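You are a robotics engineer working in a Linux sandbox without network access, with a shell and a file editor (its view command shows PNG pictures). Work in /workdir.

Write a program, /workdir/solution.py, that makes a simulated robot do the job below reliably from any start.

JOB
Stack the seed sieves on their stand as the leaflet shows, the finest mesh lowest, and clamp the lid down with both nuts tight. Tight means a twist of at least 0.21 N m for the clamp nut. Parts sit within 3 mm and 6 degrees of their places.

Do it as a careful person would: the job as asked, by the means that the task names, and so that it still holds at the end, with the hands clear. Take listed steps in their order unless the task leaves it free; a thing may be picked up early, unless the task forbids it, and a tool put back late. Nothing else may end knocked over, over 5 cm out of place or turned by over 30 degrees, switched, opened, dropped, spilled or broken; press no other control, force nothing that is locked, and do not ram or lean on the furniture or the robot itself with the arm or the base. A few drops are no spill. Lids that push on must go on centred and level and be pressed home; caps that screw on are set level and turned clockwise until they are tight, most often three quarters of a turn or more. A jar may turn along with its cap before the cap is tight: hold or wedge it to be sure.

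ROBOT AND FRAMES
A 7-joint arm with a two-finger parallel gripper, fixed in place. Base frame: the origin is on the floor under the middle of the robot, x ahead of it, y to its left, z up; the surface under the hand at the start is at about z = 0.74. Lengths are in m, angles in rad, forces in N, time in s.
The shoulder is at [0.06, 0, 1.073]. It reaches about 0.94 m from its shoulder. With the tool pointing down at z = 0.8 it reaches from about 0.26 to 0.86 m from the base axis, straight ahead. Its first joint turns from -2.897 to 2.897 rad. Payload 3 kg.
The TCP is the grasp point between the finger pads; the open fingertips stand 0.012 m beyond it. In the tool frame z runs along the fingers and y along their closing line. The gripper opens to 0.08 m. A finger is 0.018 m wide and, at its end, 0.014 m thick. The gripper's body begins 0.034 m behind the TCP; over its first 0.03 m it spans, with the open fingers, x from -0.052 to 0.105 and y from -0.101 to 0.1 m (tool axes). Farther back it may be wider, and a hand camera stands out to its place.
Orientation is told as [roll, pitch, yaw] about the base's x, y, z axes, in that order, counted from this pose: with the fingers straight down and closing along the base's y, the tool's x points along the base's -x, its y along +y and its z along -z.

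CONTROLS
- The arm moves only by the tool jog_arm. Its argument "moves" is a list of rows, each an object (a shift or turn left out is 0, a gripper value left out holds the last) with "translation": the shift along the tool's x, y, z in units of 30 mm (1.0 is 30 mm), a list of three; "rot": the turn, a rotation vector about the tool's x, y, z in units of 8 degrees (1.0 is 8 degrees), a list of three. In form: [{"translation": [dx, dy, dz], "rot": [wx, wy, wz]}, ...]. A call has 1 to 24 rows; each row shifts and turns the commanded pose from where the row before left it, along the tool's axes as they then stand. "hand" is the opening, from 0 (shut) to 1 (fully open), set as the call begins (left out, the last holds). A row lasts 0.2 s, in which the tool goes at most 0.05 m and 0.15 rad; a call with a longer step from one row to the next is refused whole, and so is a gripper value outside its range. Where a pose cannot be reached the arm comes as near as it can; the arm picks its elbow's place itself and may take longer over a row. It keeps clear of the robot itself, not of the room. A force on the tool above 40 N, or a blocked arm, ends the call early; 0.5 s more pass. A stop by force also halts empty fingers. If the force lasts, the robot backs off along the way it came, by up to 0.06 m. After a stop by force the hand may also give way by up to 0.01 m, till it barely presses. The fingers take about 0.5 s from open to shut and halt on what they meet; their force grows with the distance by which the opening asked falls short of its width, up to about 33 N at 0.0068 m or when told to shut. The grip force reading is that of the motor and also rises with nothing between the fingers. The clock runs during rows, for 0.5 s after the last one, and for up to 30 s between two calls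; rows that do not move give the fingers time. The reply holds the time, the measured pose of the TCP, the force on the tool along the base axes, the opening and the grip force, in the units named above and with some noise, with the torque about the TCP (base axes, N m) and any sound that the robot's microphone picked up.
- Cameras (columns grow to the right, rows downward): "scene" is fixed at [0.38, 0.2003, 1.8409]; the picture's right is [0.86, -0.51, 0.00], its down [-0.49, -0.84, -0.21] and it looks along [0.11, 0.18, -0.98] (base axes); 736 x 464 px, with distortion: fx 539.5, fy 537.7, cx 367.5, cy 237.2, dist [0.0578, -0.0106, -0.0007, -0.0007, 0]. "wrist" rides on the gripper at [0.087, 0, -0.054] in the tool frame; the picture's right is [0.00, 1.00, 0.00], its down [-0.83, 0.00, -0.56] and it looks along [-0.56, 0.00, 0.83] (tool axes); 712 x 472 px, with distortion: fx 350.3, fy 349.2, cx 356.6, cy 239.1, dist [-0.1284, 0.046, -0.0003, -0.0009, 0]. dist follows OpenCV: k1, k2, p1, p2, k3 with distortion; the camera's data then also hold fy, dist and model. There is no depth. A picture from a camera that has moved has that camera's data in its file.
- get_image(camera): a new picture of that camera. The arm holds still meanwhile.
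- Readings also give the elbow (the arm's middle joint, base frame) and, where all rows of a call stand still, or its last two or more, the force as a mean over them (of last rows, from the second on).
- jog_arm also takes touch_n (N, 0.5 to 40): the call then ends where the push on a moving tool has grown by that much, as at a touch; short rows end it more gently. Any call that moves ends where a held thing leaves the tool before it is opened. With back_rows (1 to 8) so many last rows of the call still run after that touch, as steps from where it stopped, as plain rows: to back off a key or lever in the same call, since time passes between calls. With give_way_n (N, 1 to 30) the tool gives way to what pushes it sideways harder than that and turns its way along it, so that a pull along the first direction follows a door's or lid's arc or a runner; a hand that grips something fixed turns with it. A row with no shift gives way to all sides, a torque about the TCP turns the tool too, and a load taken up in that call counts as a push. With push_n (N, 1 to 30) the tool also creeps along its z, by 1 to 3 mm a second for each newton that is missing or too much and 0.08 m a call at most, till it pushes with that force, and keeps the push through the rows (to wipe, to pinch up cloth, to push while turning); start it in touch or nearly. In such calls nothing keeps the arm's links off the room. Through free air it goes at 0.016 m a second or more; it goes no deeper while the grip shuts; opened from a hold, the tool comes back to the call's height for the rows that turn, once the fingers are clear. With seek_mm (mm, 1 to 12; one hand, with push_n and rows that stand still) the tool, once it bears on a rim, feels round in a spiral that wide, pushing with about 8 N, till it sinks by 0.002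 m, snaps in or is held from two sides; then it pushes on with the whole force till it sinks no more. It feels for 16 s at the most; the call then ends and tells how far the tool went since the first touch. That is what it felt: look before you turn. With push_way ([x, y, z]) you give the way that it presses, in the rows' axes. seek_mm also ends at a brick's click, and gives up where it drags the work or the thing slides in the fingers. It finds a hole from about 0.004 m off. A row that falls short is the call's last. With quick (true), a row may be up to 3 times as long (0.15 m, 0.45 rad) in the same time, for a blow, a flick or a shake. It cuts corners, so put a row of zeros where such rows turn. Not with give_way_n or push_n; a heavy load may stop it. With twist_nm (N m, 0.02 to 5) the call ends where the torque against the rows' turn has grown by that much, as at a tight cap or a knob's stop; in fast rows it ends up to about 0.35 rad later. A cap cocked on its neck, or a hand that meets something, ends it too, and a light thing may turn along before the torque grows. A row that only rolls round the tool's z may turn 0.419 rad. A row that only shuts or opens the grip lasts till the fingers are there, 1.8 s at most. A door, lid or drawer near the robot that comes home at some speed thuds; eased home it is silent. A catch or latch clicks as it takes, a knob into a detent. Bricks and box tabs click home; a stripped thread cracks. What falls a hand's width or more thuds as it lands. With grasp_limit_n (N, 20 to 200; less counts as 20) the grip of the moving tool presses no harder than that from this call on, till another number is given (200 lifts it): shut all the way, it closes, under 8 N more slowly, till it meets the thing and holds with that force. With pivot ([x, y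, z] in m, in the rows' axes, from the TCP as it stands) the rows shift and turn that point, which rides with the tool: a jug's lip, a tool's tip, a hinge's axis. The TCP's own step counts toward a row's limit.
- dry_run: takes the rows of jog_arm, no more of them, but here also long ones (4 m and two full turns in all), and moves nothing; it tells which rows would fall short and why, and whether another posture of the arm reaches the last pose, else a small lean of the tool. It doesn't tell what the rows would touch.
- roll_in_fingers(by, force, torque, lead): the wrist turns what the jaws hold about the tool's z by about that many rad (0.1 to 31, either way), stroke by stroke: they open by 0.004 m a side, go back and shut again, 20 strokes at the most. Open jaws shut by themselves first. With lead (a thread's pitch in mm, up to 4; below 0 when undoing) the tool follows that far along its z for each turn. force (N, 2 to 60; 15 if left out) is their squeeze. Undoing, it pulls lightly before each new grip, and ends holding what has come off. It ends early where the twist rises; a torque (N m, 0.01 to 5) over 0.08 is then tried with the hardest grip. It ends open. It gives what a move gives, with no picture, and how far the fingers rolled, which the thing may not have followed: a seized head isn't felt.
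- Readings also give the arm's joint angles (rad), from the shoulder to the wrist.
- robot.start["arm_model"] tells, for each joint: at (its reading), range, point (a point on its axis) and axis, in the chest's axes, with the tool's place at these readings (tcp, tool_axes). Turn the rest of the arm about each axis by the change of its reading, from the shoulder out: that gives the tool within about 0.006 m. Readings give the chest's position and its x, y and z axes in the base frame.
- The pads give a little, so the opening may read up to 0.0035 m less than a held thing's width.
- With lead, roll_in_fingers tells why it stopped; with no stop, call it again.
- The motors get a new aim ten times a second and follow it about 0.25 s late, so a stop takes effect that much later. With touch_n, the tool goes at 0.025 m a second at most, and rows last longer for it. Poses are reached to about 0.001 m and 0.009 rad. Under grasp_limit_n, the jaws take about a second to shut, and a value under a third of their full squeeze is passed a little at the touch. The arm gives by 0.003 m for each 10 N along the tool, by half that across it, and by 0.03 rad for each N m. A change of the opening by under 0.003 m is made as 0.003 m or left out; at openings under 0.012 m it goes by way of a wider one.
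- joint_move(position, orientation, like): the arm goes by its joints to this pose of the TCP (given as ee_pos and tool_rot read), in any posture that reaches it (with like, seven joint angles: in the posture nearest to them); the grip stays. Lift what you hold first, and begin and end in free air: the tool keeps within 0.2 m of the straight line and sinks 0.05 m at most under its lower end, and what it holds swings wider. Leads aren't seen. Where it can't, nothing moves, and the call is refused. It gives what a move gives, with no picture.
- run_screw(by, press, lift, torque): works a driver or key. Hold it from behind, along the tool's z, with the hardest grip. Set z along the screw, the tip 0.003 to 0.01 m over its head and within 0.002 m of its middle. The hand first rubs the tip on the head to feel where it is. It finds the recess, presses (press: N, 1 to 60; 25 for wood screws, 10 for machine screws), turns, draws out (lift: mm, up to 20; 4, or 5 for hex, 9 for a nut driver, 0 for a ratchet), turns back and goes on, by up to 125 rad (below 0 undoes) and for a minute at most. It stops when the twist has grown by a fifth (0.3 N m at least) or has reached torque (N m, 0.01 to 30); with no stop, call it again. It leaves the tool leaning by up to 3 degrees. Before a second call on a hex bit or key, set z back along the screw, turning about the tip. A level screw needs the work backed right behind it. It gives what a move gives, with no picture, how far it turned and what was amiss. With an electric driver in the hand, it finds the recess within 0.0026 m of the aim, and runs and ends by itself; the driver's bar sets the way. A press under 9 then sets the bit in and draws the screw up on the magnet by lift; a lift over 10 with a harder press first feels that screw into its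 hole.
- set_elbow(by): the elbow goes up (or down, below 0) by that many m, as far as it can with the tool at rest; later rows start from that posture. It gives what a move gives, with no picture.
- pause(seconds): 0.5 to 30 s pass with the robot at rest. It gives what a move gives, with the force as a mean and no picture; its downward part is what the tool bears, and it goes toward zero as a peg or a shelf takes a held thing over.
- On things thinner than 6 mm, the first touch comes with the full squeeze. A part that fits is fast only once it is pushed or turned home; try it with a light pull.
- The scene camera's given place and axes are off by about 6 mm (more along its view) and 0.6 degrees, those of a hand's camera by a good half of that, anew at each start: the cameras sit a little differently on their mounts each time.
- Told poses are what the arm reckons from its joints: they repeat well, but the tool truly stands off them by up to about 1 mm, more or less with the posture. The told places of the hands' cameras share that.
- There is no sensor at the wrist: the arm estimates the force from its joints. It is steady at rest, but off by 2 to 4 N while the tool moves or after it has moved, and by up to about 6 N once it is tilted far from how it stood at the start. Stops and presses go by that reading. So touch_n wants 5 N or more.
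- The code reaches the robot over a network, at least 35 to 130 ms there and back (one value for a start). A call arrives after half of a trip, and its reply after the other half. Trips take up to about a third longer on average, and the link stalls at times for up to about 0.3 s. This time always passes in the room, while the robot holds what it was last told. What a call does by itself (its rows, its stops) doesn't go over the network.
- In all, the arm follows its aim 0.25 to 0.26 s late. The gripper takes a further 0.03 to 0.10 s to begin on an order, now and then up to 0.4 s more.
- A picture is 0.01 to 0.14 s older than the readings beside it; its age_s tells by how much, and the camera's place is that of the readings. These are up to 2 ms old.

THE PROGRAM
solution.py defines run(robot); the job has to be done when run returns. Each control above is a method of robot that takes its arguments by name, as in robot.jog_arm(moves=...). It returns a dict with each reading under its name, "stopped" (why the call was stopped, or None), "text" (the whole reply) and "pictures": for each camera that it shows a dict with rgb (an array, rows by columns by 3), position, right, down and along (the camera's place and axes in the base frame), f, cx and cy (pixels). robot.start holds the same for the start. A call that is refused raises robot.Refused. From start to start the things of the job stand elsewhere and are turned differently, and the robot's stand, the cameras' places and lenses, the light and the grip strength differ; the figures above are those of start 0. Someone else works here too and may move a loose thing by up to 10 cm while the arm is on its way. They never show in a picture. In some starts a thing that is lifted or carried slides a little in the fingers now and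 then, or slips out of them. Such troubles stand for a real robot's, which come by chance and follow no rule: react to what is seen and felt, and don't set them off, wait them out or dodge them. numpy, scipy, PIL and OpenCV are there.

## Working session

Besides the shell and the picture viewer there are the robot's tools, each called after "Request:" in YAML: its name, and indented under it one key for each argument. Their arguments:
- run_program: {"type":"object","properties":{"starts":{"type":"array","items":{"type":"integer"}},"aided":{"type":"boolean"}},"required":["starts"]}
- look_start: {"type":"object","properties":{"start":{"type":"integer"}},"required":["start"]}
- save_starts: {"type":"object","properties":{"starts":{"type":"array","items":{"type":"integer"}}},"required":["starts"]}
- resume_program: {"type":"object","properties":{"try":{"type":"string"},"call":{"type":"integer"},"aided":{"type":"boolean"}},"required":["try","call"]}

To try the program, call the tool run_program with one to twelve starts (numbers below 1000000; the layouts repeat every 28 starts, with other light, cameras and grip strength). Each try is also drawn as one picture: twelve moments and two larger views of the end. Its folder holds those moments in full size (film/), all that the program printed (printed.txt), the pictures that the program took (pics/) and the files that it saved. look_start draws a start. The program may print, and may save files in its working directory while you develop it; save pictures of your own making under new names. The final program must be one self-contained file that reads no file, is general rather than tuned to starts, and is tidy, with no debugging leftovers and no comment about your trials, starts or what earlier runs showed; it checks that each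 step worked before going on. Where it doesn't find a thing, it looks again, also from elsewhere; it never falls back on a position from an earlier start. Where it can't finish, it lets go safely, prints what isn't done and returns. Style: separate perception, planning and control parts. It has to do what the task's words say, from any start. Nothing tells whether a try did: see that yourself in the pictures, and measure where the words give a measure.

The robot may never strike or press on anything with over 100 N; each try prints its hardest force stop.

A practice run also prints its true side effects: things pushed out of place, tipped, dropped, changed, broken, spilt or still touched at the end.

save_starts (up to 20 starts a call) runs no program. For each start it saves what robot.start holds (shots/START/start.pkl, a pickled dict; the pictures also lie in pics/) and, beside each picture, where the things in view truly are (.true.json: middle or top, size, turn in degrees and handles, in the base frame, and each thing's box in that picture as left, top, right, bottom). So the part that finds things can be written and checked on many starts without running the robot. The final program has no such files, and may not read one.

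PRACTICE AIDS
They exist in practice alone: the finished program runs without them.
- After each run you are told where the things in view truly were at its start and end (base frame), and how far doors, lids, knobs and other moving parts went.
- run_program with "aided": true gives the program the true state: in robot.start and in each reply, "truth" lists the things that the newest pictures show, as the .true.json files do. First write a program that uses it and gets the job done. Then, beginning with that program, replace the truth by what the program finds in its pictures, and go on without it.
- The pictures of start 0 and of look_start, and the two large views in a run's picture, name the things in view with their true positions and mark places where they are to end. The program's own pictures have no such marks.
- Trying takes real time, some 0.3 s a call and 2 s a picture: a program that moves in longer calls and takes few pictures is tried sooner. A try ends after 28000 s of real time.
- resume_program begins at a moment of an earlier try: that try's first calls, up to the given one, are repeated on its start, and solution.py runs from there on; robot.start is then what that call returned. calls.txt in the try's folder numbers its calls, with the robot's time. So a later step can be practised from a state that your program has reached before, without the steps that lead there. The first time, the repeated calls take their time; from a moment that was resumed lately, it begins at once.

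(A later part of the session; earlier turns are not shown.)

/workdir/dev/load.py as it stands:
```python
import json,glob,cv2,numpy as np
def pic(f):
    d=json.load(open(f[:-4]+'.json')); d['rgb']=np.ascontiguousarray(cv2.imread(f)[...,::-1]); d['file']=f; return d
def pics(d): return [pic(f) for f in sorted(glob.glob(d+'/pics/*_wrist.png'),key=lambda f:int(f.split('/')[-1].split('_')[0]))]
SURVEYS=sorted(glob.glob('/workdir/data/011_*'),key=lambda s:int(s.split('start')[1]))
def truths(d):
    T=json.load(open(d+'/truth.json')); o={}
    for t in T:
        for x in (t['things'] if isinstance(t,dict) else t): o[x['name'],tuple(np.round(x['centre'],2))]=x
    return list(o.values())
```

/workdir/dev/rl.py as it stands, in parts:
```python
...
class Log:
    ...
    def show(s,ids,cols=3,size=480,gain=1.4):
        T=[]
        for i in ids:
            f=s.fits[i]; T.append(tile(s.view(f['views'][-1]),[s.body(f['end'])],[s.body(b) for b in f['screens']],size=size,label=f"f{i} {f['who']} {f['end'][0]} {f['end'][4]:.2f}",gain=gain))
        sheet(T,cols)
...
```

```bash
cd /workdir && cat src/b_shapes.py src/c_view.py; cat dev/dbg.py; cat mk.sh dev/lg.sh
```

```text
# ======================================================================================
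# Shapes of the things
# ======================================================================================

def line(start, end, count):
    """Edge samples along a straight line: rows of a point and the edge's direction."""
    start, span = np.array(start, float), np.subtract(end, start)
    steps = (np.arange(count)[:, None] + 0.5) / count
    return np.hstack([start + steps * span, np.tile(unit(span), (count, 1))])


def circle(centre, radius, z):
    """Edge samples round a level circle."""
    angle = np.linspace(0, 2 * np.pi, int(20 + 1800 * radius), endpoint=False)
    cos, sin, zero = np.cos(angle), np.sin(angle), 0 * angle
    return np.column_stack([centre[0] + radius * cos, centre[1] + radius * sin, zero + z, -sin, cos, zero])


class Prism:
    """An upright solid, round (`radius`) or oblong (`half`), with holes given as (x, radius).

    The upper edges of a `rounded` one show only where they are part of its outline.
    """

    SKIN = 0.0001

    def __init__(self, bottom, top, radius=None, half=None, at=(0, 0), holes=(), blind=False, rounded=False):
        self.bottom, self.top, self.radius, self.rounded = bottom, top, radius, rounded
        self.hole_ends = (top,) if blind else (bottom, top)
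        self.at = np.array(at, float)
        self.half = np.array(half or (radius, radius))
        self.holes = [(self.at + (x, 0), bore) for x, bore in holes]

    def moved(self, x, z):
        other = copy(self)
        other.bottom, other.top, other.at = self.bottom + z, self.top + z, self.at + (x, 0)
        other.hole_ends = tuple(end + z for end in self.hole_ends)
        other.holes = [(centre + (x, 0), bore) for centre, bore in self.holes]
        return other

    def border(self, grown):
        """Points round the top face, so far outside its edge."""
        return self.outline(self.top, grown)[:, :3]

    def outline(self, z, grown=0.0):
        if self.radius:
            return circle(self.at, self.radius + grown, z)
        corners = self.at + (self.half + grown) * [(1, 1), (-1, 1), (-1, -1), (1, -1)]
        return np.vstack([line([*a, z], [*b, z], int(np.clip(length(b - a) / 0.004, 2, 50)))
                          for a, b in zip(corners, np.roll(corners, -1, 0))])

    def edges(self, eye):
        level = np.vstack([self.outline(self.bottom), self.outline(self.top)]
                          + [circle(*hole, z) * (1, 1, 1, -1, -1, 1) for hole in self.holes for z in self.hole_ends])
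        crease = (level[:, 2] > self.top - self.SKIN) & (np.cross(eye - level[:, :3], level[:, 3:])[:, 2] > 0)
        parts = [level[~crease] if self.rounded else level]
        away = eye[:2] - self.at
        count = int((self.top - self.bottom) / 0.003)
        if self.radius and count and length(away) > self.radius:
            for side in (-1, 1):
                angle = np.arctan2(away[1], away[0]) + side * np.arccos(self.radius / length(away))
                foot = self.at + self.radius * heading(angle)[:2]
                parts.append(line([*foot, self.bottom], [*foot, self.top], count))
        return np.vstack(parts)

    def hides(self, eye, points):
        """Which of the points does this solid screen from the eye?"""
        rays = eye - points + 1e-12
        low = (np.r_[self.at - self.half, self.bottom] + self.SKIN - points) / rays
        high = (np.r_[self.at + self.half, self.top] - self.SKIN - points) / rays
        enter, leave = np.minimum(low, high).max(1).clip(0, None), np.maximum(low, high).min(1).clip(None, 1)
        flat, way = points[:, :2], rays[:, :2]
        if self.radius:
            speed = (way ** 2).sum(1)
            nearest = ((self.at - flat) * way).sum(1) / speed
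            miss = length(flat + nearest[:, None] * way - self.at)
            chord = np.sqrt(((self.radius - self.SKIN) ** 2 - miss ** 2).clip(0, None) / speed)
            enter, leave = np.maximum(enter, nearest - chord), np.minimum(leave, nearest + chord)
        hidden = enter < leave
        for centre, bore in self.holes:
            hidden &= np.maximum(*(length(flat + t[:, None] * way - centre) for t in (enter, leave))) > bore + self.SKIN
        return hidden

    def distance(self, points):
        """How far the points are from this solid; below zero within it."""
        flat = points[:, :2] - self.at
        beside = length(flat) - self.radius if self.radius else abs(flat) - self.half
        beyond = np.column_stack([beside, np.maximum(self.bottom - points[:, 2], points[:, 2] - self.top)])
        return length(beyond.clip(0, None)) + beyond.max(1).clip(None, 0)

    def surface(self):
        levels = np.linspace(self.bottom, self.top, 2 + int((self.top - self.bottom) / 0.015))
        return np.vstack([self.outline(z)[::3 if self.radius else 1, :3] for z in levels])


class Wire:
    """Straight edges that hide nothing, given as pairs of ends."""

    def __init__(self, *segments):
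        self.samples = np.vstack([line(*segment, 20) for segment in segments])

    def edges(self, eye):
        return self.samples

    def hides(self, eye, points):
        return np.zeros(len(points), bool)


class Card(Wire):
    """A card that leans back, from its foot at y = `foot` to its top at y = `crest`."""

    def __init__(self, half_width, foot, crest, height):
        self.corner = np.array([-half_width, foot, 0.005])
        across, upward = np.array([2 * half_width, 0, 0]), np.array([0, crest - foot, height - 0.005])
        self.axes = np.array([across, upward, unit(np.cross(across, upward))])
        corners = self.corner + [(0, 0, 0), (1, 0, 0), (1, 1, 0), (0, 1, 0)] @ self.axes
        super().__init__(*zip(corners, np.roll(corners, -1, 0)))

    def hides(self, eye, points):
        eye, points = ((x - self.corner) @ np.linalg.inv(self.axes) for x in (eye, points))
        meet = points + (points[:, 2:] / (points[:, 2:] - eye[2] + 1e-12)) * (eye - points)
        return (points[:, 2] < -0.001) & (eye[2] > 0) & (abs(meet[:, :2] - 0.5) < 0.51).all(1)

    def border(self, grown):
        return self.samples[:, :3] + grown * np.cross(self.samples[:, 3:], self.axes[2])

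    def surface(self):
        return self.corner + list(product(np.linspace(0, 1, 18), np.linspace(0, 1, 13), [0])) @ self.axes


@dataclass(frozen=True, eq=False)
class Kind:
    """A sort of thing.  Its origin is the middle of its underside; it is known by its first solid."""
    name: str
    solids: tuple
    colour: tuple = None   # in a picture that is balanced on the table's wood
    grip: float = 0.0      # width of the place by which it is held
    patch: tuple = None    # radius and height of a ring on which a round thing shows its colour

    @cached_property
    def surface(self):
        return np.vstack([solid.surface() for solid in self.solids])

    @cached_property
    def bounds(self):
        return self.surface.min(0), self.surface.max(0)

    @property
    def height(self):
        return self.bounds[1][2]

    @cached_property
    def radius(self):
        return length(self.surface[:, :2]).max()


@dataclass(eq=False)
class Body:
    kind: Kind
    pose: Pose
    match: float = 0.0     # how well its edges agree with the pictures, up to 1

    def hides(self, eye, points):
        eye, points = self.pose.into(eye), self.pose.into(points)
        return np.any([solid.hides(eye, points) for solid in self.kind.solids], 0)

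    def gap(self, points, enough=0.05):
        """The distance to the nearest of the points, up to `enough`."""
        local = self.pose.into(points)
        low, high = self.kind.bounds
        local = local[((local > low - enough) & (local < high + enough)).all(1)]
        return min(solid.distance(local).min(initial=enough) for solid in self.kind.solids)

    def covers(self, point):
        """Is the point within its outline, seen from above?"""
        solid, local = self.kind.solids[0], self.pose.into(point)[:2]
        return length(local) < solid.radius if solid.radius else (abs(local) < solid.half).all()

    @property
    def axis(self):
        return self.pose.R[:, 2]

    @property
    def middle(self):
        return self.pose.out(UP * self.kind.height / 2)

    @property
    def surface(self):
        return self.pose.out(self.kind.surface)


TABLE_Z = 0.740
WOOD = (165, 143, 112)
TRAY_HALF, TRAY_FLOOR, TRAY_RIM, RISER_TOP = (0.165, 0.120), 0.005, 0.009, 0.013
POST_X, SHOULDER_Z, STUD_TOP = 0.066, 0.187, 0.213
BASE_TOP, STACK_PITCH, WALL_RADIUS, SIEVE_FLOOR = 0.016, 0.024, 0.0365, 0.007


def sieve_kind(name, colour):
    wall = Prism(0.0063, 0.0299, 0.0379, holes=[(0, 0.0355)], blind=True, rounded=True)
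    return Kind(name, (wall, Prism(0, SIEVE_FLOOR, 0.0317)), colour, 0.0036, (WALL_RADIUS, 0.025))


def tray_kind(name, fittings=()):
    x, y = TRAY_HALF
    floor = Prism(0, TRAY_FLOOR, half=(x - 0.006, y - 0.006))
    rims = [Prism(0, TRAY_RIM, half=(x, 0.003), at=(0, side * (y - 0.003))) for side in (-1, 1)]
    rims += [Prism(0, TRAY_RIM, half=(0.003, y), at=(side * (x - 0.003), 0)) for side in (-1, 1)]
    return Kind(name, (floor, *rims, *fittings), (111, 113, 115))


STAND = Kind('stand', (
    Prism(0.003, 0.014, half=(0.0798, 0.0548)),
    Prism(BASE_TOP, 0.022, 0.0399, holes=[(0, 0.0348)]),
    *(Prism(BASE_TOP, SHOULDER_Z, 0.0069, at=(x, 0)) for x in (-POST_X, POST_X)),
    *(Prism(SHOULDER_Z, 0.2122, 0.00385, at=(x, 0)) for x in (-POST_X, POST_X))), (57, 67, 64))
# In the leaflet's order: the pan, then the meshes from the finest to the coarsest.
SIEVES = (sieve_kind('catch pan', (101, 100, 101)),
          sieve_kind('blue sieve', (38, 55, 92)),
          sieve_kind('green sieve', (42, 75, 50)),
          sieve_kind('yellow sieve', (140, 119, 49)),
          sieve_kind('orange sieve', (132, 73, 35)),
          sieve_kind('red sieve', (101, 38, 34)))
LID = Kind('lid', (Prism(0.0065, 0.0086, 0.0375, rounded=True), Prism(0, 0.0065, 0.033), Prism(0.011, 0.0264, 0.0108)),
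           (42, 41, 41), 0.021, (0.006, 0.024))
BAR = Kind('clamp bar', (Prism(0, 0.010, half=(0.0809, 0.0119), holes=[(-POST_X, 0.0047), (POST_X, 0.0047)]),),
           (52, 52, 54), 0.0235)
WASHER = Kind('washer', (Prism(0, 0.002, 0.011, holes=[(0, 0.0042)]),), (120, 113, 106), 0.021, (0.0075, 0.002))
NUT = Kind('nut', (Prism(0.0041, 0.015, 0.014, holes=[(0, 0.0042)], blind=True),), (40, 38, 36), 0.0262, (0.009, 0.013))
LEAFLET = Kind('leaflet', (Card(0.21, -0.097, 0.052, 0.265),), (175, 171, 166))
SIEVE_TRAY = tray_kind('sieve tray')
PARTS_TRAY = tray_kind('parts tray', (
    *(Prism(TRAY_FLOOR, RISER_TOP, half=(0.004, 0.020), at=(x, -0.075)) for x in (0.0, 0.1)),
    *(Prism(TRAY_FLOOR, RISER_TOP, half=(0.0035, 0.015), at=(x, 0.005)) for x in (0.06, 0.12)),
    *(Prism(TRAY_FLOOR, RISER_TOP, 0.003, at=(x, 0.075)) for x in (0.06, 0.12))))
PADS = Kind('edges of the open finger pads', tuple(Wire(*np.array([
    [(8.93, 42.0, 8.95), (8.93, 47.0, 8.95)], [(8.93, 49.21, 6.9), (8.93, 49.26, -4.3)],
    [(6.9, 47.88, -6.32), (-5.8, 47.88, -6.32)], [(-7.85, 41.0, -6.32), (-7.85, 47.0, -6.32)],
]) * (1, side, 1) / 1000) for side in (-1, 1)))


def fingers(opening):
    """The two fingers in the tool frame, as far as they screen the camera."""
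    solids = []
    for side in (-1, 1):
        solids += [Prism(-0.008, 0.0128, half=(0.0098, 0.0078), at=(0, side * (opening / 2 + 0.0072))),
                   Prism(-0.045, -0.005, half=(0.012, 0.013), at=(0, side * (opening / 2 + 0.019)))]
    return Kind('fingers', tuple(solids))


# ======================================================================================
# Perception
# ======================================================================================

TOLD_MOUNT = Pose([0.08546, 0.00006, -0.05339], Rotation.from_euler('xyz', [-34.23, -0.02, 89.98], degrees=True).as_matrix())


def sample(image, pixels, how=cv2.INTER_LINEAR):
    """The image's values at these (column, row) places; zero outside it."""
    grid = np.nan_to_num(pixels).clip(-9, 9999).astype(np.float32)
    count = grid.size // 2
    rows = np.pad(grid.reshape(-1, 2), ((0, 1024 - count % 1024), (0, 0))).reshape(-1, 1024, 2)
    values = cv2.remap(image, rows, None, how).reshape((-1,) + image.shape[2:])
    return values[:count].reshape(grid.shape[:-1] + image.shape[2:])


class Camera:
    """What calibration finds out about the wrist camera: its true mount and its colour gains."""

    def __init__(self):
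        self.mount = TOLD_MOUNT
        self.gains = np.ones(3, np.float32)


class View:
    """One wrist picture, freed of distortion, with the tool's pose at that time and what of the hand is in the way."""

    PAD = np.array([40, 24])

    def __init__(self, picture, camera, opening):
        rgb = np.asarray(picture['rgb'], np.float32)
        lens = np.array([[picture['f'], 0, picture['cx']], [0, picture.get('fy', picture['f']), picture['cy']], [0, 0, 1]])
        padded = lens.copy()
        padded[:2, 2] += self.PAD
        size = tuple(int(n) for n in rgb.shape[1::-1] + 2 * self.PAD)
        maps = cv2.initUndistortRectifyMap(lens, np.array(picture.get('dist', np.zeros(5))), None, padded, size, cv2.CV_32FC1)
        self.image = cv2.remap(rgb, *maps, cv2.INTER_CUBIC, borderMode=cv2.BORDER_REPLICATE)
        self.inside = cv2.remap(np.pad(np.ones(np.subtract(rgb.shape[:2], 6), np.float32), 3), *maps, cv2.INTER_NEAREST)
        self.focal, self.centre = padded.diagonal()[:2], padded[:2, 2]
        axes = np.column_stack([picture['right'], picture['down'], picture['along']])
        self.tool = Pose(picture['position'], turn(turn_vector(axes))) @ TOLD_MOUNT.inverse()
        self.camera = camera
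        self.hand = [Body(fingers(opening), self.tool)]

    @property
    def eye(self):
        return self.tool @ self.camera.mount

    def project(self, points):
        local = self.eye.into(points)
        return local[..., :2] / local[..., 2:].clip(1e-3, None) * self.focal + self.centre

    def rays(self, pixels):
        flat = (np.asarray(pixels) - self.centre) / self.focal
        return unit(np.concatenate([flat, np.ones_like(flat[..., :1])], -1)) @ self.eye.R.T

    def sees(self, points, screens=()):
        """Which points are in the picture and not behind one of the bodies in `screens`?"""
        seen, eye = sample(self.inside, self.project(points)) > 0.99, self.eye.p
        for body in screens:
            seen &= ~body.hides(eye, points)
        return seen

    def colours(self, points):
        return sample(self.smooth, self.project(points)) * self.camera.gains

    def edge_pixels(self, points, directions):
        """Where edge samples fall in the picture, and the edges' normals there."""
        pixels = self.project(points)
        along = unit(self.project(points + 1e-4 * directions) - pixels)
        return pixels, along[..., ::-1] * (-1, 1)

    @cached_property
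    def smooth(self):
        return cv2.GaussianBlur(self.image, (0, 0), 0.7)

    @cached_property
    def edge_field(self):
        """For each pixel, cosine and sine of twice the edge normal's angle, times the edge's clarity."""
        soft = cv2.GaussianBlur(self.image, (0, 0), 0.9)
        gx, gy = (cv2.Sobel(soft, cv2.CV_32F, *order, scale=1 / 8) for order in ((1, 0), (0, 1)))
        field = np.dstack([(gx * gx - gy * gy).mean(2), (2 * gx * gy).mean(2)])
        slope = np.sqrt(length(field))
        crest = slope / (cv2.dilate(slope, np.ones((3, 3))) + 1e-6)
        clarity = crest * slope / (slope + 1.0 + 0.015 * soft.mean(2)) * self.inside
        return (unit(field) * clarity[..., None]).astype(np.float32)

    def agreement(self, pixels, normals):
        """From -1 to 1: is there an edge with this normal at this pixel?"""
        field = sample(self.edge_field, pixels)
        nx, ny = normals[..., 0], normals[..., 1]
        return field[..., 0] * (nx * nx - ny * ny) + field[..., 1] * 2 * nx * ny

    def nearest_edges(self, pixels, normals, reach):
        """The picture's own edge within `reach` pixels along each normal, and a weight for it."""
        steps = np.arange(-reach - 0.75, reach + 0.8, 0.25)
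        across = pixels[:, None] + steps[:, None] * normals[:, None]
        along = normals[:, None, ::-1] * (-1, 1)
        profile = np.mean([sample(self.smooth, across + k * along, cv2.INTER_CUBIC) for k in (-1.5, 0, 1.5)], 0)
        slope = length(profile[:, 4:] - profile[:, :-4]) / np.sqrt(3)
        slope = cv2.GaussianBlur(slope, (5, 1), 1.2, borderType=cv2.BORDER_REPLICATE)
        left, mid, right = slope[:, :-2], slope[:, 1:-1], slope[:, 2:]
        steps = steps[3:-3]
        peaks = mid * (mid > left) * (mid >= right)
        best = np.arange(len(peaks)), (peaks / (1 + (steps / reach) ** 2)).argmax(1)
        bend = np.minimum(left[best] - 2 * mid[best] + right[best], -1e-6)
        offset = steps[best[1]] + (0.125 * (left[best] - right[best]) / bend).clip(-0.2, 0.2)
        return pixels + offset[:, None] * normals, peaks[best] ** 2 / (peaks[best] ** 2 + 16)


def visible_edges(body, view, screens):
    """The body's edge samples, in its own frame, that this view shows."""
    eye = body.pose.into(view.eye.p)
    edges = np.vstack([solid.edges(eye) for solid in body.kind.solids])
    screens = [body, *screens] + ([] if body.kind is PADS else view.hand)
    return edges[view.sees(body.pose.out(edges[:, :3]), screens)]


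def posed_edges(view, edges, p, R):
    """Pixels and normals of a body's edge samples, for one pose or a stack of poses."""
    turned = np.swapaxes(R, -1, -2)
    return view.edge_pixels(edges[:, :3] @ turned + p[..., None, :], edges[:, 3:] @ turned)


def match_in(view, body, screens):
    """How well the body's edges agree with this one picture."""
    edges = visible_edges(body, view, screens)
    return view.agreement(*posed_edges(view, edges, body.pose.p, body.pose.R)).mean() if len(edges) >= 12 else 0.0


def fit(body, views, spread, screens=(), frame=None, tries=1500):
    """The body in the nearby pose at which its edges lie best on those of the pictures.

    `spread` says how far off its pose may be: three shifts and three turns, along and about the axes
    of `frame` (the base's axes through the body's middle, if left out).  A random search finds the
    right edges; least squares then puts the model on them.
    """
    spread = np.array(spread, float)
    free = spread > 0
    frame = frame or Pose(body.middle)

    def poses(x):
        change = np.zeros(x.shape[:-1] + (6,))
        change[..., free] = x * spread[free]
        rotation = turn(change[..., 3:] @ frame.R.T)
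        return frame.p + rotation @ (body.pose.p - frame.p) + change[..., :3] @ frame.R.T, rotation @ body.pose.R

    def shown(x):
        moved = Body(body.kind, Pose(*poses(x)))
        pairs = [(view, visible_edges(moved, view, screens)) for view in views]
        return [pair for pair in pairs if len(pair[1]) >= 12]

    def match(x, pairs):
        scores = [view.agreement(*posed_edges(view, edges, *poses(x))) for view, edges in pairs]
        return np.concatenate(scores, -1).mean(-1) if scores else np.zeros(x.shape[:-1])

    def misses(x, found):
        pose = Pose(*poses(x))
        return np.concatenate([((view.project(pose.out(points)) - pixels) * normals).sum(1)
                               for view, points, normals, pixels, _ in found])

    x = np.zeros(free.sum())
    random = np.random.default_rng(0)
    for scale, count in ((1, tries), (0.4, tries // 2), (0.15, tries // 4), (0.05, tries // 8)):
        trials = np.vstack([x, x + scale * random.standard_normal((count, len(x)))])
        sparse = [(view, edges[::1 + len(edges) // 150]) for view, edges in shown(x)]
        x = trials[np.argmax(match(trials, sparse) - 0.004 * (trials ** 2).sum(1))]
    for reach in (3.0, 2.5, 2.0, 1.5, 1.5):
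        found = []
        for view, edges in shown(x):
            pixels, normals = posed_edges(view, edges, *poses(x))
            found.append((view, edges[:, :3], normals, *view.nearest_edges(pixels, normals, reach)))
        if not found:
            break
        clarity = np.concatenate([entry[-1] for entry in found])
        for _ in range(3):
            miss = misses(x, found)
            slopes = np.column_stack([(misses(x + step, found) - miss) * 1e3 for step in np.eye(len(x)) / 1e3])
            weight = clarity / (1 + (3 * miss / reach) ** 2) * 400 / max(len(miss), 60)
            normal = slopes.T @ (slopes * weight[:, None]) + np.eye(len(x))
            x = x - np.linalg.solve(normal, slopes.T @ (weight * miss) + x)
    return Body(body.kind, Pose(*poses(x)), float(match(x, shown(x))))




# ---- development wrapper ----
import time as _time, pickle as _pk, traceback as _tb, sys as _sys
np.set_printoptions(suppress=True, linewidth=200)
_mm = lambda x: np.round(np.asarray(x) * 1e3, 1)
_N = {'stand': 'sieve stand', 'lid': 'sieve lid', 'washer': 'steel washer', 'nut': 'clamp nut', 'parts tray': 'clamp parts tray', 'leaflet': 'sieve leaflet'}
_S = dict(n=0, truth=[], t=0, fits=[], views={}, calls=[])
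class _Spy:
    def __init__(s, r): s._r = r; s.start = r.start; s.Refused = r.Refused; _S['truth'] = r.start.get('truth') or []
    def __getattr__(s, name):
        f = getattr(s._r, name)
        def call(**k):
            _S['n'] += 1
            d = f(**k)
            if name == 'get_image': _S['truth'] = d.get('truth') or []
            _S['t'] = d.get('time', _S['t'])
            _S['calls'].append((_S['n'], name, {a: (len(b) if a == 'moves' else b) for a, b in k.items()}, {a: b for a, b in d.items() if a not in ('pictures', 'arm_model')}))
            extra = [l for l in d['text'].split('\n') if l.split(':')[0] not in ('time', 'ee_pos', 'tool_rot', 'ft_force', 'torque', 'width', 'grasp_force', 'joint angles', 'elbow', 'chest position', 'chest axes', 'mean force', 'stops so far', "joints allow a turn about the tool's z of")]
            extra = ' | '.join(extra).replace("the force on the tool changed by as much as was asked; the commanded pose now lies on the row's line, as far along as the tool got", 'touch')
            if name != 'get_image' and (extra.strip() and not (k.get('touch_n') == 6 and extra.endswith(': touch')) or name not in ('jog_arm', 'joint_move') or k.get('hand') == 0): _p(name, _mm(d.get('ee_pos', 0)), 'w', _mm(d.get('width', 0)), 'F', d.get('ft_force'), extra)
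            return d
        return call
_L = []
def _p(*a): _L.append(' '.join(map(str, (f"[{_S['n']} {_S['t']:.0f}s]", *a))))
_print = print
def print(*a): _p('PRINT', *a); _print(f"[{_S['n']}]", *a)
def _true(body):
    T = _S['truth']; T = T['things'] if isinstance(T, dict) else T
    T = [x for x in T if x['name'] == _N.get(body.kind.name, body.kind.name)]
    if not T: return ''
    c = body.pose.out(UP * (0.106 if body.kind.name == 'stand' else body.kind.height / 2))
    x = min(T, key=lambda x: length(c - x['centre']))
    return f"ERR {_mm(c - x['centre'])} tilt {np.degrees(body.pose.tilt):.0f}|{x['tilt']}"
_vi = View.__init__
def _view_init(s, picture, camera, opening):
    _vi(s, picture, camera, opening); s.n = _S['n']
    _S['views'][s.n] = dict(pic={**{k: v for k, v in picture.items() if k != 'rgb'}, 'png': cv2.imencode('.png', np.asarray(picture['rgb'], np.uint8))[1].tobytes()}, opening=opening, truth=_S['truth']); _S['cam'] = camera
View.__init__ = _view_init
def _ser(b): return (b.kind.name, len(b.kind.solids), b.pose.p.tolist(), b.pose.R.tolist(), b.match)
_fit = fit
def fit(body, views, spread, screens=(), frame=None, tries=1500):
    r = _fit(body, views, spread, screens, frame, tries)
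    f = _sys._getframe(1)
    while f.f_code.co_name.startswith('<'): f = f.f_back
    who = f.f_code.co_name
    if who not in ('detect', 'settle_on_pads', 'fit_fallen', 'clearest_first'):
        _S['fits'].append(dict(n=_S['n'], who=who, start=_ser(body), end=_ser(r), views=[v.n for v in views], screens=[_ser(b) for b in screens], spread=list(spread)))
        R = frame.R if frame else np.eye(3)
        if who not in ('find_stand', 'find_surroundings') or r.match > .2:
            _p(f"  f{len(_S['fits'])-1} {who} {body.kind.name} m{r.match:.2f} d{_mm((r.pose.p - body.pose.p) @ R)} r{_mm(turn_vector(r.pose.R @ body.pose.R.T) @ R).round()}", _true(r))
    return r
def _trace(cls, name, show=lambda s, r, *a: ''):
    f = getattr(cls, name, None)
    if f is None: return
    def g(s, *a, **k):
        if cls is Job: _p(name.upper(), *[getattr(x, 'name', None) or (str(x) if isinstance(x, Step) else '') for x in a])
        try: r = f(s, *a, **k)
        except Trouble as e:
            if not getattr(e, 'told', 0): _p('TROUBLE', e); e.told = 1
            raise
        t = show(s, r, *a)
        if t: _p(' ', name, t)
        return r
    g.__name__ = name; setattr(cls, name, g)
for _n in ('survey', 'rescan', 'comb', 'fetch', 'install', 'tighten', 'put_back', 'inspect', 'retire', 'drag'): _trace(Job, _n)
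_trace(Scene, 'find_parts', lambda s, r, *a: '; '.join(f'{b.kind.name[:4]} {b.match:.2f} {_mm(b.pose.p).round()}' for b in s.loose))
_trace(Scene, 'shows_in_place', lambda s, r, *a: str(r))
_trace(Arm, 'wrench', lambda s, r, *a: f"{r:.2f} " + ' '.join(f"{c[3]['width']*1e3:.1f}/{c[3]['torque'][2]}" for c in _S['calls'][-18:] if c[3].get('width', 1) < .03))
_mi = match_in
def match_in(*a):
    r = _mi(*a)
    if _sys._getframe(1).f_code.co_name == 'track_part': _p('    match_in', round(float(r), 2))
    return r
_ff = fit_fallen
def fit_fallen(*a):
    r = _ff(*a); _p('    fit_fallen', r.kind.name, round(r.match, 2), _mm(r.middle), _true(r)); return r
_fe = Arm.feel
def _feel(s, goal, *a, **k):
    e = s.pose.p - s.aim.p; r = _fe(s, goal, *a, **k); _p('  feel: before', _mm(e), 'end-goal', _mm(s.pose.p - goal.p), _mm(turn_vector(s.pose.R @ goal.R.T)).round(), 'j3', s.joints[2], r); return r
Arm.feel = _feel
_cg = choose_grasp
def choose_grasp(*a, **k):
    r = _cg(*a, **k); _p('  grasp', r and (stance(r[0]).round(3), 'z', float(_mm(r[1].inverse().p[2])))); return r
_run = run
def run(robot):
    t = _time.process_time()
    try: globals().get('experiment', _run)(_Spy(robot))
    except Exception: print(_tb.format_exc()[-900:])
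    _p('END cpu', round(_time.process_time() - t), 'pics', len(_S['views']))
    c = _S.pop('cam', None) or Camera(); _S['mount'] = (c.mount.p.tolist(), c.mount.R.tolist()); _S['gains'] = c.gains.tolist()
    _S['text'] = '\n'.join(_L); open('log.txt', 'w').write(_S['text'] + '\n')
    _pk.dump(_S, open('log.pkl', 'wb'))
#!/bin/bash
# mk.sh [final | experiment file]
cd /workdir
if [ "$1" = final ]; then cat src/*.py > solution.py; else cat src/*.py dev/dbg.py $1 > solution.py; fi
python3 -m py_compile solution.py && wc -l solution.py
#!/bin/bash
# lg.sh RUN FROM TO [width] [max lines]
awk -F'[][ ]' -v a=$2 -v b=$3 '$2>=a && $2<=b' /workdir/runs/${1/_/_start}/log.txt | grep -v "find_stand\|clearest_first\|find_parts" | cut -c1-${4:-150} | head -${5:-40}
```

```bash
cd /workdir && grep -n "INSTALL\|feel:\|shows_in_place [a-z]" runs/028_start66/log.txt | cut -c1-170 | head -40; dev/lg.sh 028_66 198 212 170 30
```

```text
17:[23 63s]   feel: before [0.1 0.5 0.2] end-goal [ 0.1  0.1 -0.5] [ 0. -6.  3.] j3 0.044 False
21:[26 66s] INSTALL the catch pan
28:[34 86s]   feel: before [-0.5 -0.5 -0.5] end-goal [ 0.2 -0.   4.2] [-0. -2. -3.] j3 0.003 True
29:[37 90s]   f20 shows_in_place catch pan m0.58 d[ 0.5 -0.2 -0.2] r[-4. -1.  0.] ERR [ 0.6  0.  -0.7] tilt 0|0
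39:[50 110s]   feel: before [0.6 0.  0.3] end-goal [ 0.1 -0.1  0.2] [ 2. -0.  1.] j3 0.002 False
43:[53 113s] INSTALL the blue sieve
50:[64 135s]   feel: before [-0.5  0.2 -0. ] end-goal [0.3 0.3 4. ] [-2.  1. -3.] j3 0.033 True
51:[67 138s]   f31 shows_in_place blue sieve m0.60 d[ 0.7  0.2 -0.5] r[-0.  4.  0.] ERR [-0.2  0.4 -0.6] tilt 0|0
61:[79 157s]   feel: before [0.1 0.  0. ] end-goal [ 0.3 -0.4  0.4] [-4. -2. -3.] j3 0.028 False
65:[82 160s] INSTALL the green sieve
72:[93 182s]   feel: before [ 0.  -0.2 -0.4] end-goal [0.2 0.2 3.5] [1. 2. 2.] j3 -0.066 True
73:[96 185s]   f42 shows_in_place green sieve m0.53 d[ 0.3  0.2 -0.5] r[ 0. -1. -0.] ERR [ 0.2  0.3 -0.7] tilt 0|0
83:[107 202s]   feel: before [0.6 0.1 1.1] end-goal [0.2 0.2 1. ] [2. 1. 0.] j3 0.014 False
87:[110 206s] INSTALL the yellow sieve
94:[120 227s]   feel: before [-0.3  0.6  0.6] end-goal [0.3 0.3 3.9] [ 1.  1. -0.] j3 -0.087 True
95:[123 230s]   f53 shows_in_place yellow sieve m0.52 d[ 0.3 -0.1 -0.2] r[-15.  -0.  -0.] ERR [ 0.3 -0.7 -0.3] tilt 1|0
105:[137 250s]   feel: before [-0.5  0.1 -0.3] end-goal [-0.2  0.2  0.3] [ 1. -1.  2.] j3 -0.01 False
109:[140 254s] INSTALL the orange sieve
116:[151 275s]   feel: before [ 0.1  0.4 -0.5] end-goal [0.2 0.4 4.5] [-0. -1.  2.] j3 0.024 True
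117:[154 278s]   f64 shows_in_place orange sieve m0.53 d[ 0.4  0.5 -0.3] r[-8. -6.  0.] ERR [ 0.3 -0.3 -0.7] tilt 1|0
127:[166 294s]   feel: before [0.6 0.1 0.2] end-goal [ 0.4 -0.   0. ] [ 4. -4.  4.] j3 0.016 False
131:[169 298s] INSTALL the red sieve
138:[181 316s]   feel: before [ 0.2  0.2 -0.1] end-goal [0.3 0.2 4. ] [ 2. -2. -4.] j3 0.031 True
139:[184 320s]   f75 shows_in_place red sieve m0.51 d[ 0.5 -0.2  0. ] r[-4.  2.  0.] ERR [ 0.6 -0.  -0.5] tilt 0|0
149:[195 334s]   feel: before [ 0.1 -0.   0.7] end-goal [0.2 0.2 0.2] [ 4. -2. -2.] j3 -0.007 False
153:[198 338s] INSTALL the lid
160:[206 353s]   feel: before [-0.  -0.2  0.8] end-goal [0.1 0.1 3.4] [ 3. -2. -2.] j3 0.035 False
161:[209 356s]   f86 shows_in_place lid m0.68 d[ 0.  -3.5  0.5] r[5. 0. 0.] ERR [ 0.1 -1.5  0.2] tilt 0|0
175:[229 418s]   f92 shows_in_place lid m0.61 d[ 0.  -2.7 -0.3] r[  9. -12.  -0.] ERR [ 0.2 -0.9 -1.2] tilt 1|0
185:[239 433s]   feel: before [1.1 0.5 0. ] end-goal [ 0.9  0.6 -0.2] [0. 3. 3.] j3 -0.007 False
189:[242 437s] INSTALL the clamp bar
195:[250 452s]   feel: before [-0.2  0.1 -0. ] end-goal [ 0.3 -0.2  7.6] [-3. -0.  2.] j3 0.017 True
198:[253 458s]   feel: before [-0.4 -0.3 -0.8] end-goal [-0.3  0.5  7.5] [-2.  0.  4.] j3 0.024 True
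201:[256 462s]   feel: before [-0.1  0.5 -0.7] end-goal [-0.1  0.7 30.8] [-4.  3.  2.] j3 0.031 True
204:[259 467s]   feel: before [ 0.2  0.1 -0.2] end-goal [0.5 0.8 5.6] [-3.  1.  4.] j3 0.035 True
205:[262 470s]   f108 shows_in_place clamp bar m0.65 d[-0.5 -0.5  1.1] r[ 5.  2. -0.] ERR [-0.3 -0.4  0. ] tilt 0|0
215:[274 487s]   feel: before [-0.3 -0.1 -0. ] end-goal [-0.3 -0.3  0.1] [ 1.  3. -1.] j3 0.003 False
219:[277 491s] INSTALL the left washer
226:[287 508s]   feel: before [0.4 0.4 0.3] end-goal [0.1 0.2 4.7] [ 2. -6.  3.] j3 0.044 True
227:[290 512s]   f119 shows_in_place washer m0.49 d[-0.3 -0.3  1.4] r[ 6. -2.  0.] ERR [0.4 0.1 0.5] tilt 0|0
[198 338s]   f78 in_hand lid m0.38 d[0. 0. 0.] r[0. 0. 0.] ERR [-0.1 -0.2 -0.5] tilt 1|0
[198 338s]   f79 in_hand lid m0.46 d[ 0.2  0.1 -0.6] r[-1. 44.  0.] ERR [-0.3  0.   0. ] tilt 2|0
[198 338s] INSTALL the lid
[202 347s]   f80 in_hand lid m0.40 d[0. 0. 0.] r[0. 0. 0.] ERR [-0.3 -0.2 -0.3] tilt 0|2
[202 347s]   f81 in_hand lid m0.48 d[-2.6  0.   1.4] r[4. 5. 0.] ERR [-0.2  2.7 -1.2] tilt 0|2
[202 347s]   f82 refit_stand stand m0.43 d[ 0.4 -0.3  0.2] r[-1. -2.  0.] ERR [ 0.2 -0.1 -0.3] tilt 0|0
[204 349s]   f83 in_hand lid m0.45 d[ 0.  0. -0.] r[0. 0. 0.] ERR [-0.1  3.  -0.4] tilt 0|2
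[204 349s]   f84 in_hand lid m0.45 d[ 0.1 -0.1 -0. ] r[ 1.  2. -0.] ERR [-0.   2.9 -0.4] tilt 0|2
[204 349s]   f85 refit_stand stand m0.42 d[ 0.3  0.1 -0.2] r[-1. -2. -0.] ERR [ 0.1  0.  -0.5] tilt 0|0
[206 353s]   feel: before [-0.  -0.2  0.8] end-goal [0.1 0.1 3.4] [ 3. -2. -2.] j3 0.035 False
[209 356s]   f86 shows_in_place lid m0.68 d[ 0.  -3.5  0.5] r[5. 0. 0.] ERR [ 0.1 -1.5  0.2] tilt 0|0
[209 356s]   shows_in_place False
[209 356s] TROUBLE the lid does not sit in its place
[209 356s] PRINT Attempt 1 to place the lid: the lid does not sit in its place.
[212 361s] RESCAN
```

```bash
cd /workdir/dev && cat st.py && python3 st.py 028 | tail -40; cat rl.py
```

```text
import sys,re,glob,collections,numpy as np
D=collections.defaultdict(list)
for pat in sys.argv[1:]:
  for f in sorted(glob.glob(f'/workdir/runs/{pat}*/log.txt')):
    L=open(f).read().split('\n'); nm=f.split('/')[-2].replace('start',''); cur='';feels=collections.Counter(); notes=[]
    for i,l in enumerate(L):
        m=re.search(r'\] (INSTALL|FETCH|TIGHTEN|COMB|RESCAN|INSPECT|PUT_BACK) ?(.*)',l)
        if m:
            cur=m[1]+' '+m[2]+l.split()[0]
            if m[1] in('COMB','INSPECT','PUT_BACK'): notes.append(cur)
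        if 'feel:' in l and cur.startswith('INSTALL'): feels[cur]+=1
        m=re.search(r'f(\d+) (\w+) (.*?) m([\d.-]+) d\[(.*?)\] r\[(.*?)\]( ERR \[(.*?)\])?',l)
        if m:
            k=m[3] if 'siev' not in m[3] and 'pan' not in m[3] or 'tray' in m[3] else 'sieve'; who=m[2]
            if who=='in_hand': who+='1' if 'in_hand' not in L[i-1] else '2'
            if who=='find_stand' : continue
            d=np.array(m[5].split(),float); e=np.array(m[8].split(),float) if m[8] else np.zeros(3)
            if abs(e).max()>30: e=e*0
            D[who,k].append((float(m[4]),np.hypot(*e[:2]),e[2],np.hypot(*d[:2]),d[2],np.hypot(*np.array(m[6].split(),float)[:2]),f'{nm}:f{m[1]}'))
            if who=='in_hand1' and abs(d[2])>1.6 and cur.startswith('INST'): notes.append(f'slide {m[3]} {d[2]}')
        if re.search('sound|limit|reach|left the tool|Traceback|blocked',l): notes.append(re.sub(r'\[\d+\..*\] ','',l)[:110])
    print(nm,{k[12:]:v for k,v in feels.items() if v>1},notes,L[-2].split('END')[-1])
for k in sorted(D):
    A=np.array([x[:6] for x in D[k]]); w=lambda j:D[k][j][6]
    print(f'{k[0]:15.15s}{k[1]:10.10s} n{len(A):4d} m {A[:,0].min():.2f}({w(A[:,0].argmin())})/{np.median(A[:,0]):.2f} exy {np.median(A[:,1]):.1f}/{A[:,1].max():.1f}({w(A[:,1].argmax())}) ez {A[:,2].min():.1f}/{np.median(A[:,2]):.1f}/{A[:,2].max():.1f}'+(f' dxy {A[:,3].max():.1f} dz {A[:,4].min():.1f}/{A[:,4].max():.1f} r {A[:,5].max():.0f}' if 'shows' in k[0] else ''))
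028_56 {} []  cpu 79 pics 89
028_59 {} []  cpu 83 pics 89
028_61 {} ['[26 68s] jog_arm heard: thud | stopped in row 7: the held thing left the tool; the commanded pose is now the m', '[26 68s] TROUBLE the arm was stopped on its way (stopped in row 7: the held thing left the tool; the commanded', '[26 68s] PRINT Attempt 1 to place the catch pan: the arm was stopped on its way (stopped in row 7: the held th', 'slide lid -5.1']  cpu 116 pics 100
028_62 {} ['slide green sieve -3.8', 'slide green sieve -2.6']  cpu 78 pics 89
028_64 {'lid[229': 2} []  cpu 95 pics 95
028_65 {} []  cpu 84 pics 89
028_66 {'clamp bar[242': 4} ['INSPECT the lid[223']  cpu 118 pics 97
028_67 {} []  cpu 73 pics 89
028_69 {} ['[10 18s] jog_arm [ 698.5  449.3 1059.6] w 80.0 F [-0.5, 1.4, 0.0] out of reach, approached as far as the arm c', '[10 18s] TROUBLE the arm was stopped on its way (the pose is out of reach)', '[10 18s] PRINT Stopping, as the arm was stopped on its way (the pose is out of reach).  Not done: place the ca', '[13 21s] jog_arm [ 696.9  449.4 1066.1] w 80.0 F out of reach, approached as far as the arm can: row 2 (row 2:']  cpu 1 pics 4
028_71 {} []  cpu 76 pics 89
028_73 {} ['slide catch pan -2.3', '[90 176s] jog_arm heard: thud | stopped in row 9: the held thing left the tool; the commanded pose is now the ', '[90 176s] TROUBLE the arm was stopped on its way (stopped in row 9: the held thing left the tool; the commande', '[90 176s] PRINT Attempt 1 to place the green sieve: the arm was stopped on its way (stopped in row 9: the held', 'slide lid -2.5', 'slide clamp bar -3.5', 'COMB washer[296', 'slide nut -2.2', 'slide nut -3.6']  cpu 100 pics 98
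028_74 {} []  cpu 105 pics 94
find_surroundinleaflet    n  11 m 0.73(028_65:f7)/0.78 exy 1.1/2.2(028_59:f7) ez -0.5/-0.5/-0.5
find_surroundinparts tray n  11 m 0.44(028_71:f9)/0.45 exy 0.9/1.8(028_71:f9) ez 0.0/0.5/0.5
find_surroundinsieve tray n  11 m 0.45(028_65:f8)/0.48 exy 0.8/2.1(028_66:f8) ez 0.5/0.5/0.5
in_hand1       clamp bar  n  36 m 0.43(028_65:f89)/0.61 exy 0.4/1.2(028_73:f102) ez -0.6/0.1/1.0
in_hand1       lid        n  34 m 0.29(028_73:f89)/0.49 exy 0.9/3.0(028_66:f83) ez -0.8/0.2/1.8
in_hand1       nut        n  66 m 0.41(028_66:f149)/0.67 exy 0.6/1.6(028_71:f121) ez -0.3/0.4/1.2
in_hand1       sieve      n 200 m 0.28(028_66:f12)/0.54 exy 0.6/1.9(028_71:f23) ez -1.8/-0.2/1.8
in_hand1       washer     n  66 m 0.37(028_67:f110)/0.52 exy 0.6/2.9(028_67:f110) ez -1.0/0.2/1.4
in_hand2       clamp bar  n  36 m 0.55(028_61:f104)/0.62 exy 0.5/1.3(028_73:f103) ez -0.7/0.0/0.5
in_hand2       lid        n  34 m 0.44(028_61:f93)/0.53 exy 0.9/2.9(028_66:f84) ez -1.2/0.2/1.0
in_hand2       nut        n  66 m 0.47(028_66:f150)/0.67 exy 0.5/1.3(028_71:f122) ez -0.3/0.4/1.1
in_hand2       sieve      n 200 m 0.46(028_66:f40)/0.60 exy 0.6/1.4(028_74:f18) ez -1.9/-0.1/0.7
in_hand2       washer     n  66 m 0.41(028_64:f110)/0.53 exy 0.7/1.6(028_74:f111) ez -0.9/0.1/1.2
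refit_stand    stand      n 353 m 0.37(028_65:f41)/0.51 exy 0.6/1.7(028_74:f33) ez -1.3/-0.5/1.5
shows_in_place clamp bar  n  11 m 0.60(028_64:f104)/0.63 exy 0.6/1.8(028_73:f107) ez -0.0/0.4/1.1 dxy 1.2 dz 0.5/1.6 r 11
shows_in_place lid        n  12 m 0.61(028_66:f92)/0.67 exy 1.0/1.6(028_71:f86) ez -1.2/0.2/0.5 dxy 3.5 dz -0.3/0.8 r 16
shows_in_place nut        n  55 m 0.36(028_64:f160)/0.46 exy 0.7/1.7(028_73:f163) ez -1.4/1.0/2.1 dxy 1.6 dz -0.9/2.8 r 51
shows_in_place sieve      n  66 m 0.45(028_64:f42)/0.54 exy 0.6/1.3(028_71:f53) ez -0.8/-0.4/0.3 dxy 1.4 dz -1.5/0.6 r 24
shows_in_place washer     n  22 m 0.48(028_59:f118)/0.53 exy 0.5/1.2(028_64:f115) ez 0.5/1.0/1.6 dxy 0.8 dz 0.9/2.0 r 15
track_part     clamp bar  n  22 m 0.49(028_65:f88)/0.52 exy 0.7/1.5(028_59:f88) ez -0.6/-0.1/0.9
track_part     lid        n  22 m 0.74(028_64:f83)/0.78 exy 0.5/1.1(028_65:f76) ez -1.3/-0.1/0.7
track_part     nut        n  44 m 0.42(028_66:f148)/0.57 exy 0.7/1.8(028_73:f146) ez -1.5/0.9/2.9
track_part     sieve      n 142 m 0.36(028_61:f30)/0.58 exy 0.7/30.1(028_61:f30) ez -4.2/-0.5/1.1
track_part     washer     n  44 m 0.66(028_64:f117)/0.74 exy 0.5/1.5(028_71:f98) ez -3.3/-0.1/2.7
from lib import *
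KINDS={k.name:k for k in (STAND,*SIEVES,LID,BAR,WASHER,NUT,LEAFLET,SIEVE_TRAY,PARTS_TRAY)}
class Log:
    def __init__(s,n):
        import os
        f=f'/workdir/data/{n}.pkl'
        if not os.path.exists(f): os.system(f"cp /workdir/runs/{n.replace('_','_start')}/log.pkl {f}")
        s.d=pickle.load(open(f,'rb')); s.cam=Camera(); s.cam.mount=Pose(*s.d['mount']); s.cam.gains=np.float32(s.d['gains']); s.fits=s.d['fits']; s.calls=s.d['calls']; s.c={}
    def view(s,n):
        if n not in s.c:
            v=s.d['views'][n]; p=dict(v['pic']); p['rgb']=cv2.imdecode(np.frombuffer(p['png'],np.uint8),1); s.c[n]=View(p,s.cam,v['opening']); s.c[n].rgb=p['rgb']; s.c[n].truth=v['truth']; s.c[n].n=n
        return s.c[n]
    def body(s,b):
        B=Body(KINDS.get(b[0]),Pose(b[2],b[3]),b[4])
        if b[0]=='stack':
            sc=Scene(); sc.stand=B
            for st in STEPS:
                if not sc.stack or len(sc.stack.solids)<b[1]: sc.mount(st.kind,st.x,st.z)
            B.kind=sc.stack
        return B
    def show(s,ids,cols=3,size=480,gain=1.4):
        T=[]
        for i in ids:
            f=s.fits[i]; T.append(tile(s.view(f['views'][-1]),[s.body(f['end'])],[s.body(b) for b in f['screens']],size=size,label=f"f{i} {f['who']} {f['end'][0]} {f['end'][4]:.2f}",gain=gain))
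        sheet(T,cols)
    def pics(s,ns,cols=2,k=1):
        T=[cv2.resize(s.view(n).rgb[...,::-1],None,fx=k,fy=k,interpolation=cv2.INTER_AREA) for n in ns]
        for t,n in zip(T,ns): cv2.putText(t,str(n),(3,14),0,.5,(0,255,255),1)
        sheet(T,cols)
    def truth(s,n):
        T=s.d['views'][n]['truth']; T=T['things'] if isinstance(T,dict) else T
        return [true_body(x) for x in T if x['name'] in NAMES]
    def scene(s,n):
        sc=Scene(); tr={}
        for f in s.fits:
            if f['n']>n: break
            b=s.body(f['end'])
            if b.kind is STAND and b.match>.25: sc.stand=b
            if b.kind is LEAFLET: sc.leaflet=b
            if b.kind in(SIEVE_TRAY,PARTS_TRAY): tr[b.kind]=b
            for x in f['screens']:
                if x[0]=='stack': sc.stack=s.body(x).kind
        sc.trays=list(tr.values()); return sc
    def between(s,a,b): return [s.view(n) for n in s.d['views'] if a<=n<=b]
```

```bash
cd /workdir/dev && cat lib.py | head -70; python3 -c "
from rl import *
L=Log('028_66'); L.show([79,80,81],cols=3,size=520,gain=2.2)"
```

```text
import glob,sys,pickle,time
exec(compile(''.join(open(f).read() for f in sorted(glob.glob('/workdir/src/*.py'))),'/workdir/all.py','exec'))
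open('/workdir/all.py','w').write(''.join(open(f).read() for f in sorted(glob.glob('/workdir/src/*.py'))))
from load import *
np.set_printoptions(suppress=True,linewidth=200)
def tile(view,bodies,screens=(),size=400,label='',gain=1.,box=None):
    P=[]
    for b in bodies:
        e=visible_edges(b,view,[s for s in screens if s is not b]); P.append(view.project(b.pose.out(e[:,:3])))
    A=np.vstack(P) if box is None else np.array(box,float)
    if len(A)<2: A=np.array([[0,0],[792,520.]])
    lo=A.min(0)-8;hi=A.max(0)+8;k=size/(hi-lo).max(); lo=(lo+hi)/2-size/2/k
    im=cv2.warpAffine(view.image[...,::-1],np.array([[k,0,-lo[0]*k],[0,k,-lo[1]*k]]),(size,size),flags=cv2.INTER_CUBIC)
    im=(255*(im.clip(0,255)/255)**(1/gain)).astype('u1').copy()
    for p,c in zip(P,[(0,255,0),(0,0,255),(255,255,0),(255,0,255)]*9):
        for u in (p-lo)*k:
            if 0<=u[0]<size-1 and 0<=u[1]<size-1: im[int(u[1]):int(u[1])+2,int(u[0]):int(u[0])+2]=c
    cv2.putText(im,label,(3,12),0,.42,(0,255,255),1); return im
def sheet(T,cols=4,out='/workdir/v/m.png'):
    T=list(T)
    while len(T)%cols: T.append(T[0]*0)
    cv2.imwrite(out,np.vstack([np.hstack(T[i:i+cols]) for i in range(0,len(T),cols)]))
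def mm(x): return np.round(np.asarray(x)*1e3,1)
NAMES={'sieve stand':STAND,'sieve lid':LID,'clamp bar':BAR,'steel washer':WASHER,'clamp nut':NUT,'clamp parts tray':PARTS_TRAY,'sieve tray':SIEVE_TRAY,'sieve leaflet':LEAFLET,**{k.name:k for k in SIEVES}}
def true_body(x):
    k=NAMES[x['name']]; b=Body(k,upright([*x['centre'][:2],x['foot_top_z'][0] if not x['tilt'] else x['centre'][2]-k.height/2],np.radians(x['yaw']))); b.tilt=x['tilt']; return b
def survey(d):
    cam=Camera(); cam.mount=Pose(*pickle.load(open('/workdir/dev/mounts.pkl','rb'))[d])
    return [View(p,cam,.08) for p in pics(d)],[true_body(x) for x in truths(d)]
def dims(make,p,cases,free=None,rs=(4,3,2,1.5),dof=(0,1,2)):
    """cases: list of (pose, views, screens)"""
    free=free or list(p); p=dict(p); n=len(free); k=len(dof)
    x=np.r_[[p[f] for f in free],np.zeros(k*len(cases))]
    x0=x.copy()
    def bodies(x):
        kind=make({**p,**dict(zip(free,x))}); o=[]
        for i,c in enumerate(cases):
            d=np.zeros(6); d[list(dof)]=x[n+k*i:n+k*i+k]; o.append(Body(kind,Pose(c[0].p+d[:3],turn(d[3:])@c[0].R))); o[-1].ci=i
        return o
    EY={}
    def alle(b,v): return np.vstack([np.vstack([s.outline(s.bottom),s.outline(s.top)]+[circle(*h,z) for h in s.holes for z in s.hole_ends]) for s in b.kind.solids])
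    global circle,line
    oc,ol=circle,line
    def circle(centre,radius,z):
        a=np.linspace(0,2*np.pi,60,endpoint=False);c,s=np.cos(a),np.sin(a); return np.column_stack([centre[0]+radius*c,centre[1]+radius*s,0*a+z,-s,c,0*a])
    line=lambda a,b,n: ol(a,b,16)
    for r in rs:
        F=[]
        for i,(b,c) in enumerate(zip(bodies(x),cases)):
            for v in c[1]:
                e=alle(b,v); m=v.sees(b.pose.out(e[:,:3]),[b,*v.hand,*c[2]])
                if m.sum()<12: continue
                px,nn=posed_edges(v,e[m],b.pose.p,b.pose.R); F.append((i,v,m,nn,*v.nearest_edges(px,nn,r)))
        def res(x):
            B=bodies(x); return np.concatenate([((v.project(B[i].pose.out(alle(B[i],v)[m,:3]))-px)*nn).sum(1)*w for i,v,m,nn,px,w in F]+[(x-x0)*300])
        s=least_squares(res,x,loss='cauchy',f_scale=r/4,x_scale=1e-3,max_nfev=15); x=s.x
    circle,line=oc,ol
    print({f:float(round(v*1e3,2)) for f,v in zip(free,x)},'poses',np.round(x[n:].reshape(-1,k)*1e3,2).tolist(),'res',np.median(abs(s.fun)).round(2))
    return bodies(x)
import os
if os.path.exists('/workdir/v/m.png'): os.remove('/workdir/v/m.png')
def plot(t,panels,w=1200,h=170):
    T=[]
    for name,Y in panels:
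        Y=np.array(Y,float).reshape(len(t),-1); im=np.full((h,w,3),255,'u1'); lo,hi=Y.min(),Y.max()+1e-9
        y=lambda v:(h-6-(v-lo)/(hi-lo)*(h-12)); x=(t-t[0])/(t[-1]-t[0])*(w-1)
        if lo<0<hi: cv2.line(im,(0,int(y(0))),(w,int(y(0))),(190,)*3)
        for c,col in zip(Y.T,[(0,0,220),(0,150,0),(220,0,0)]): cv2.polylines(im,[np.int32(np.c_[x,y(c)])],False,col)
        cv2.putText(im,f'{name} {lo:.3f}..{hi:.3f}',(3,12),0,.45,(0,0,0)); im[-1]=0; T.append(im)
    sheet(T,1)
```

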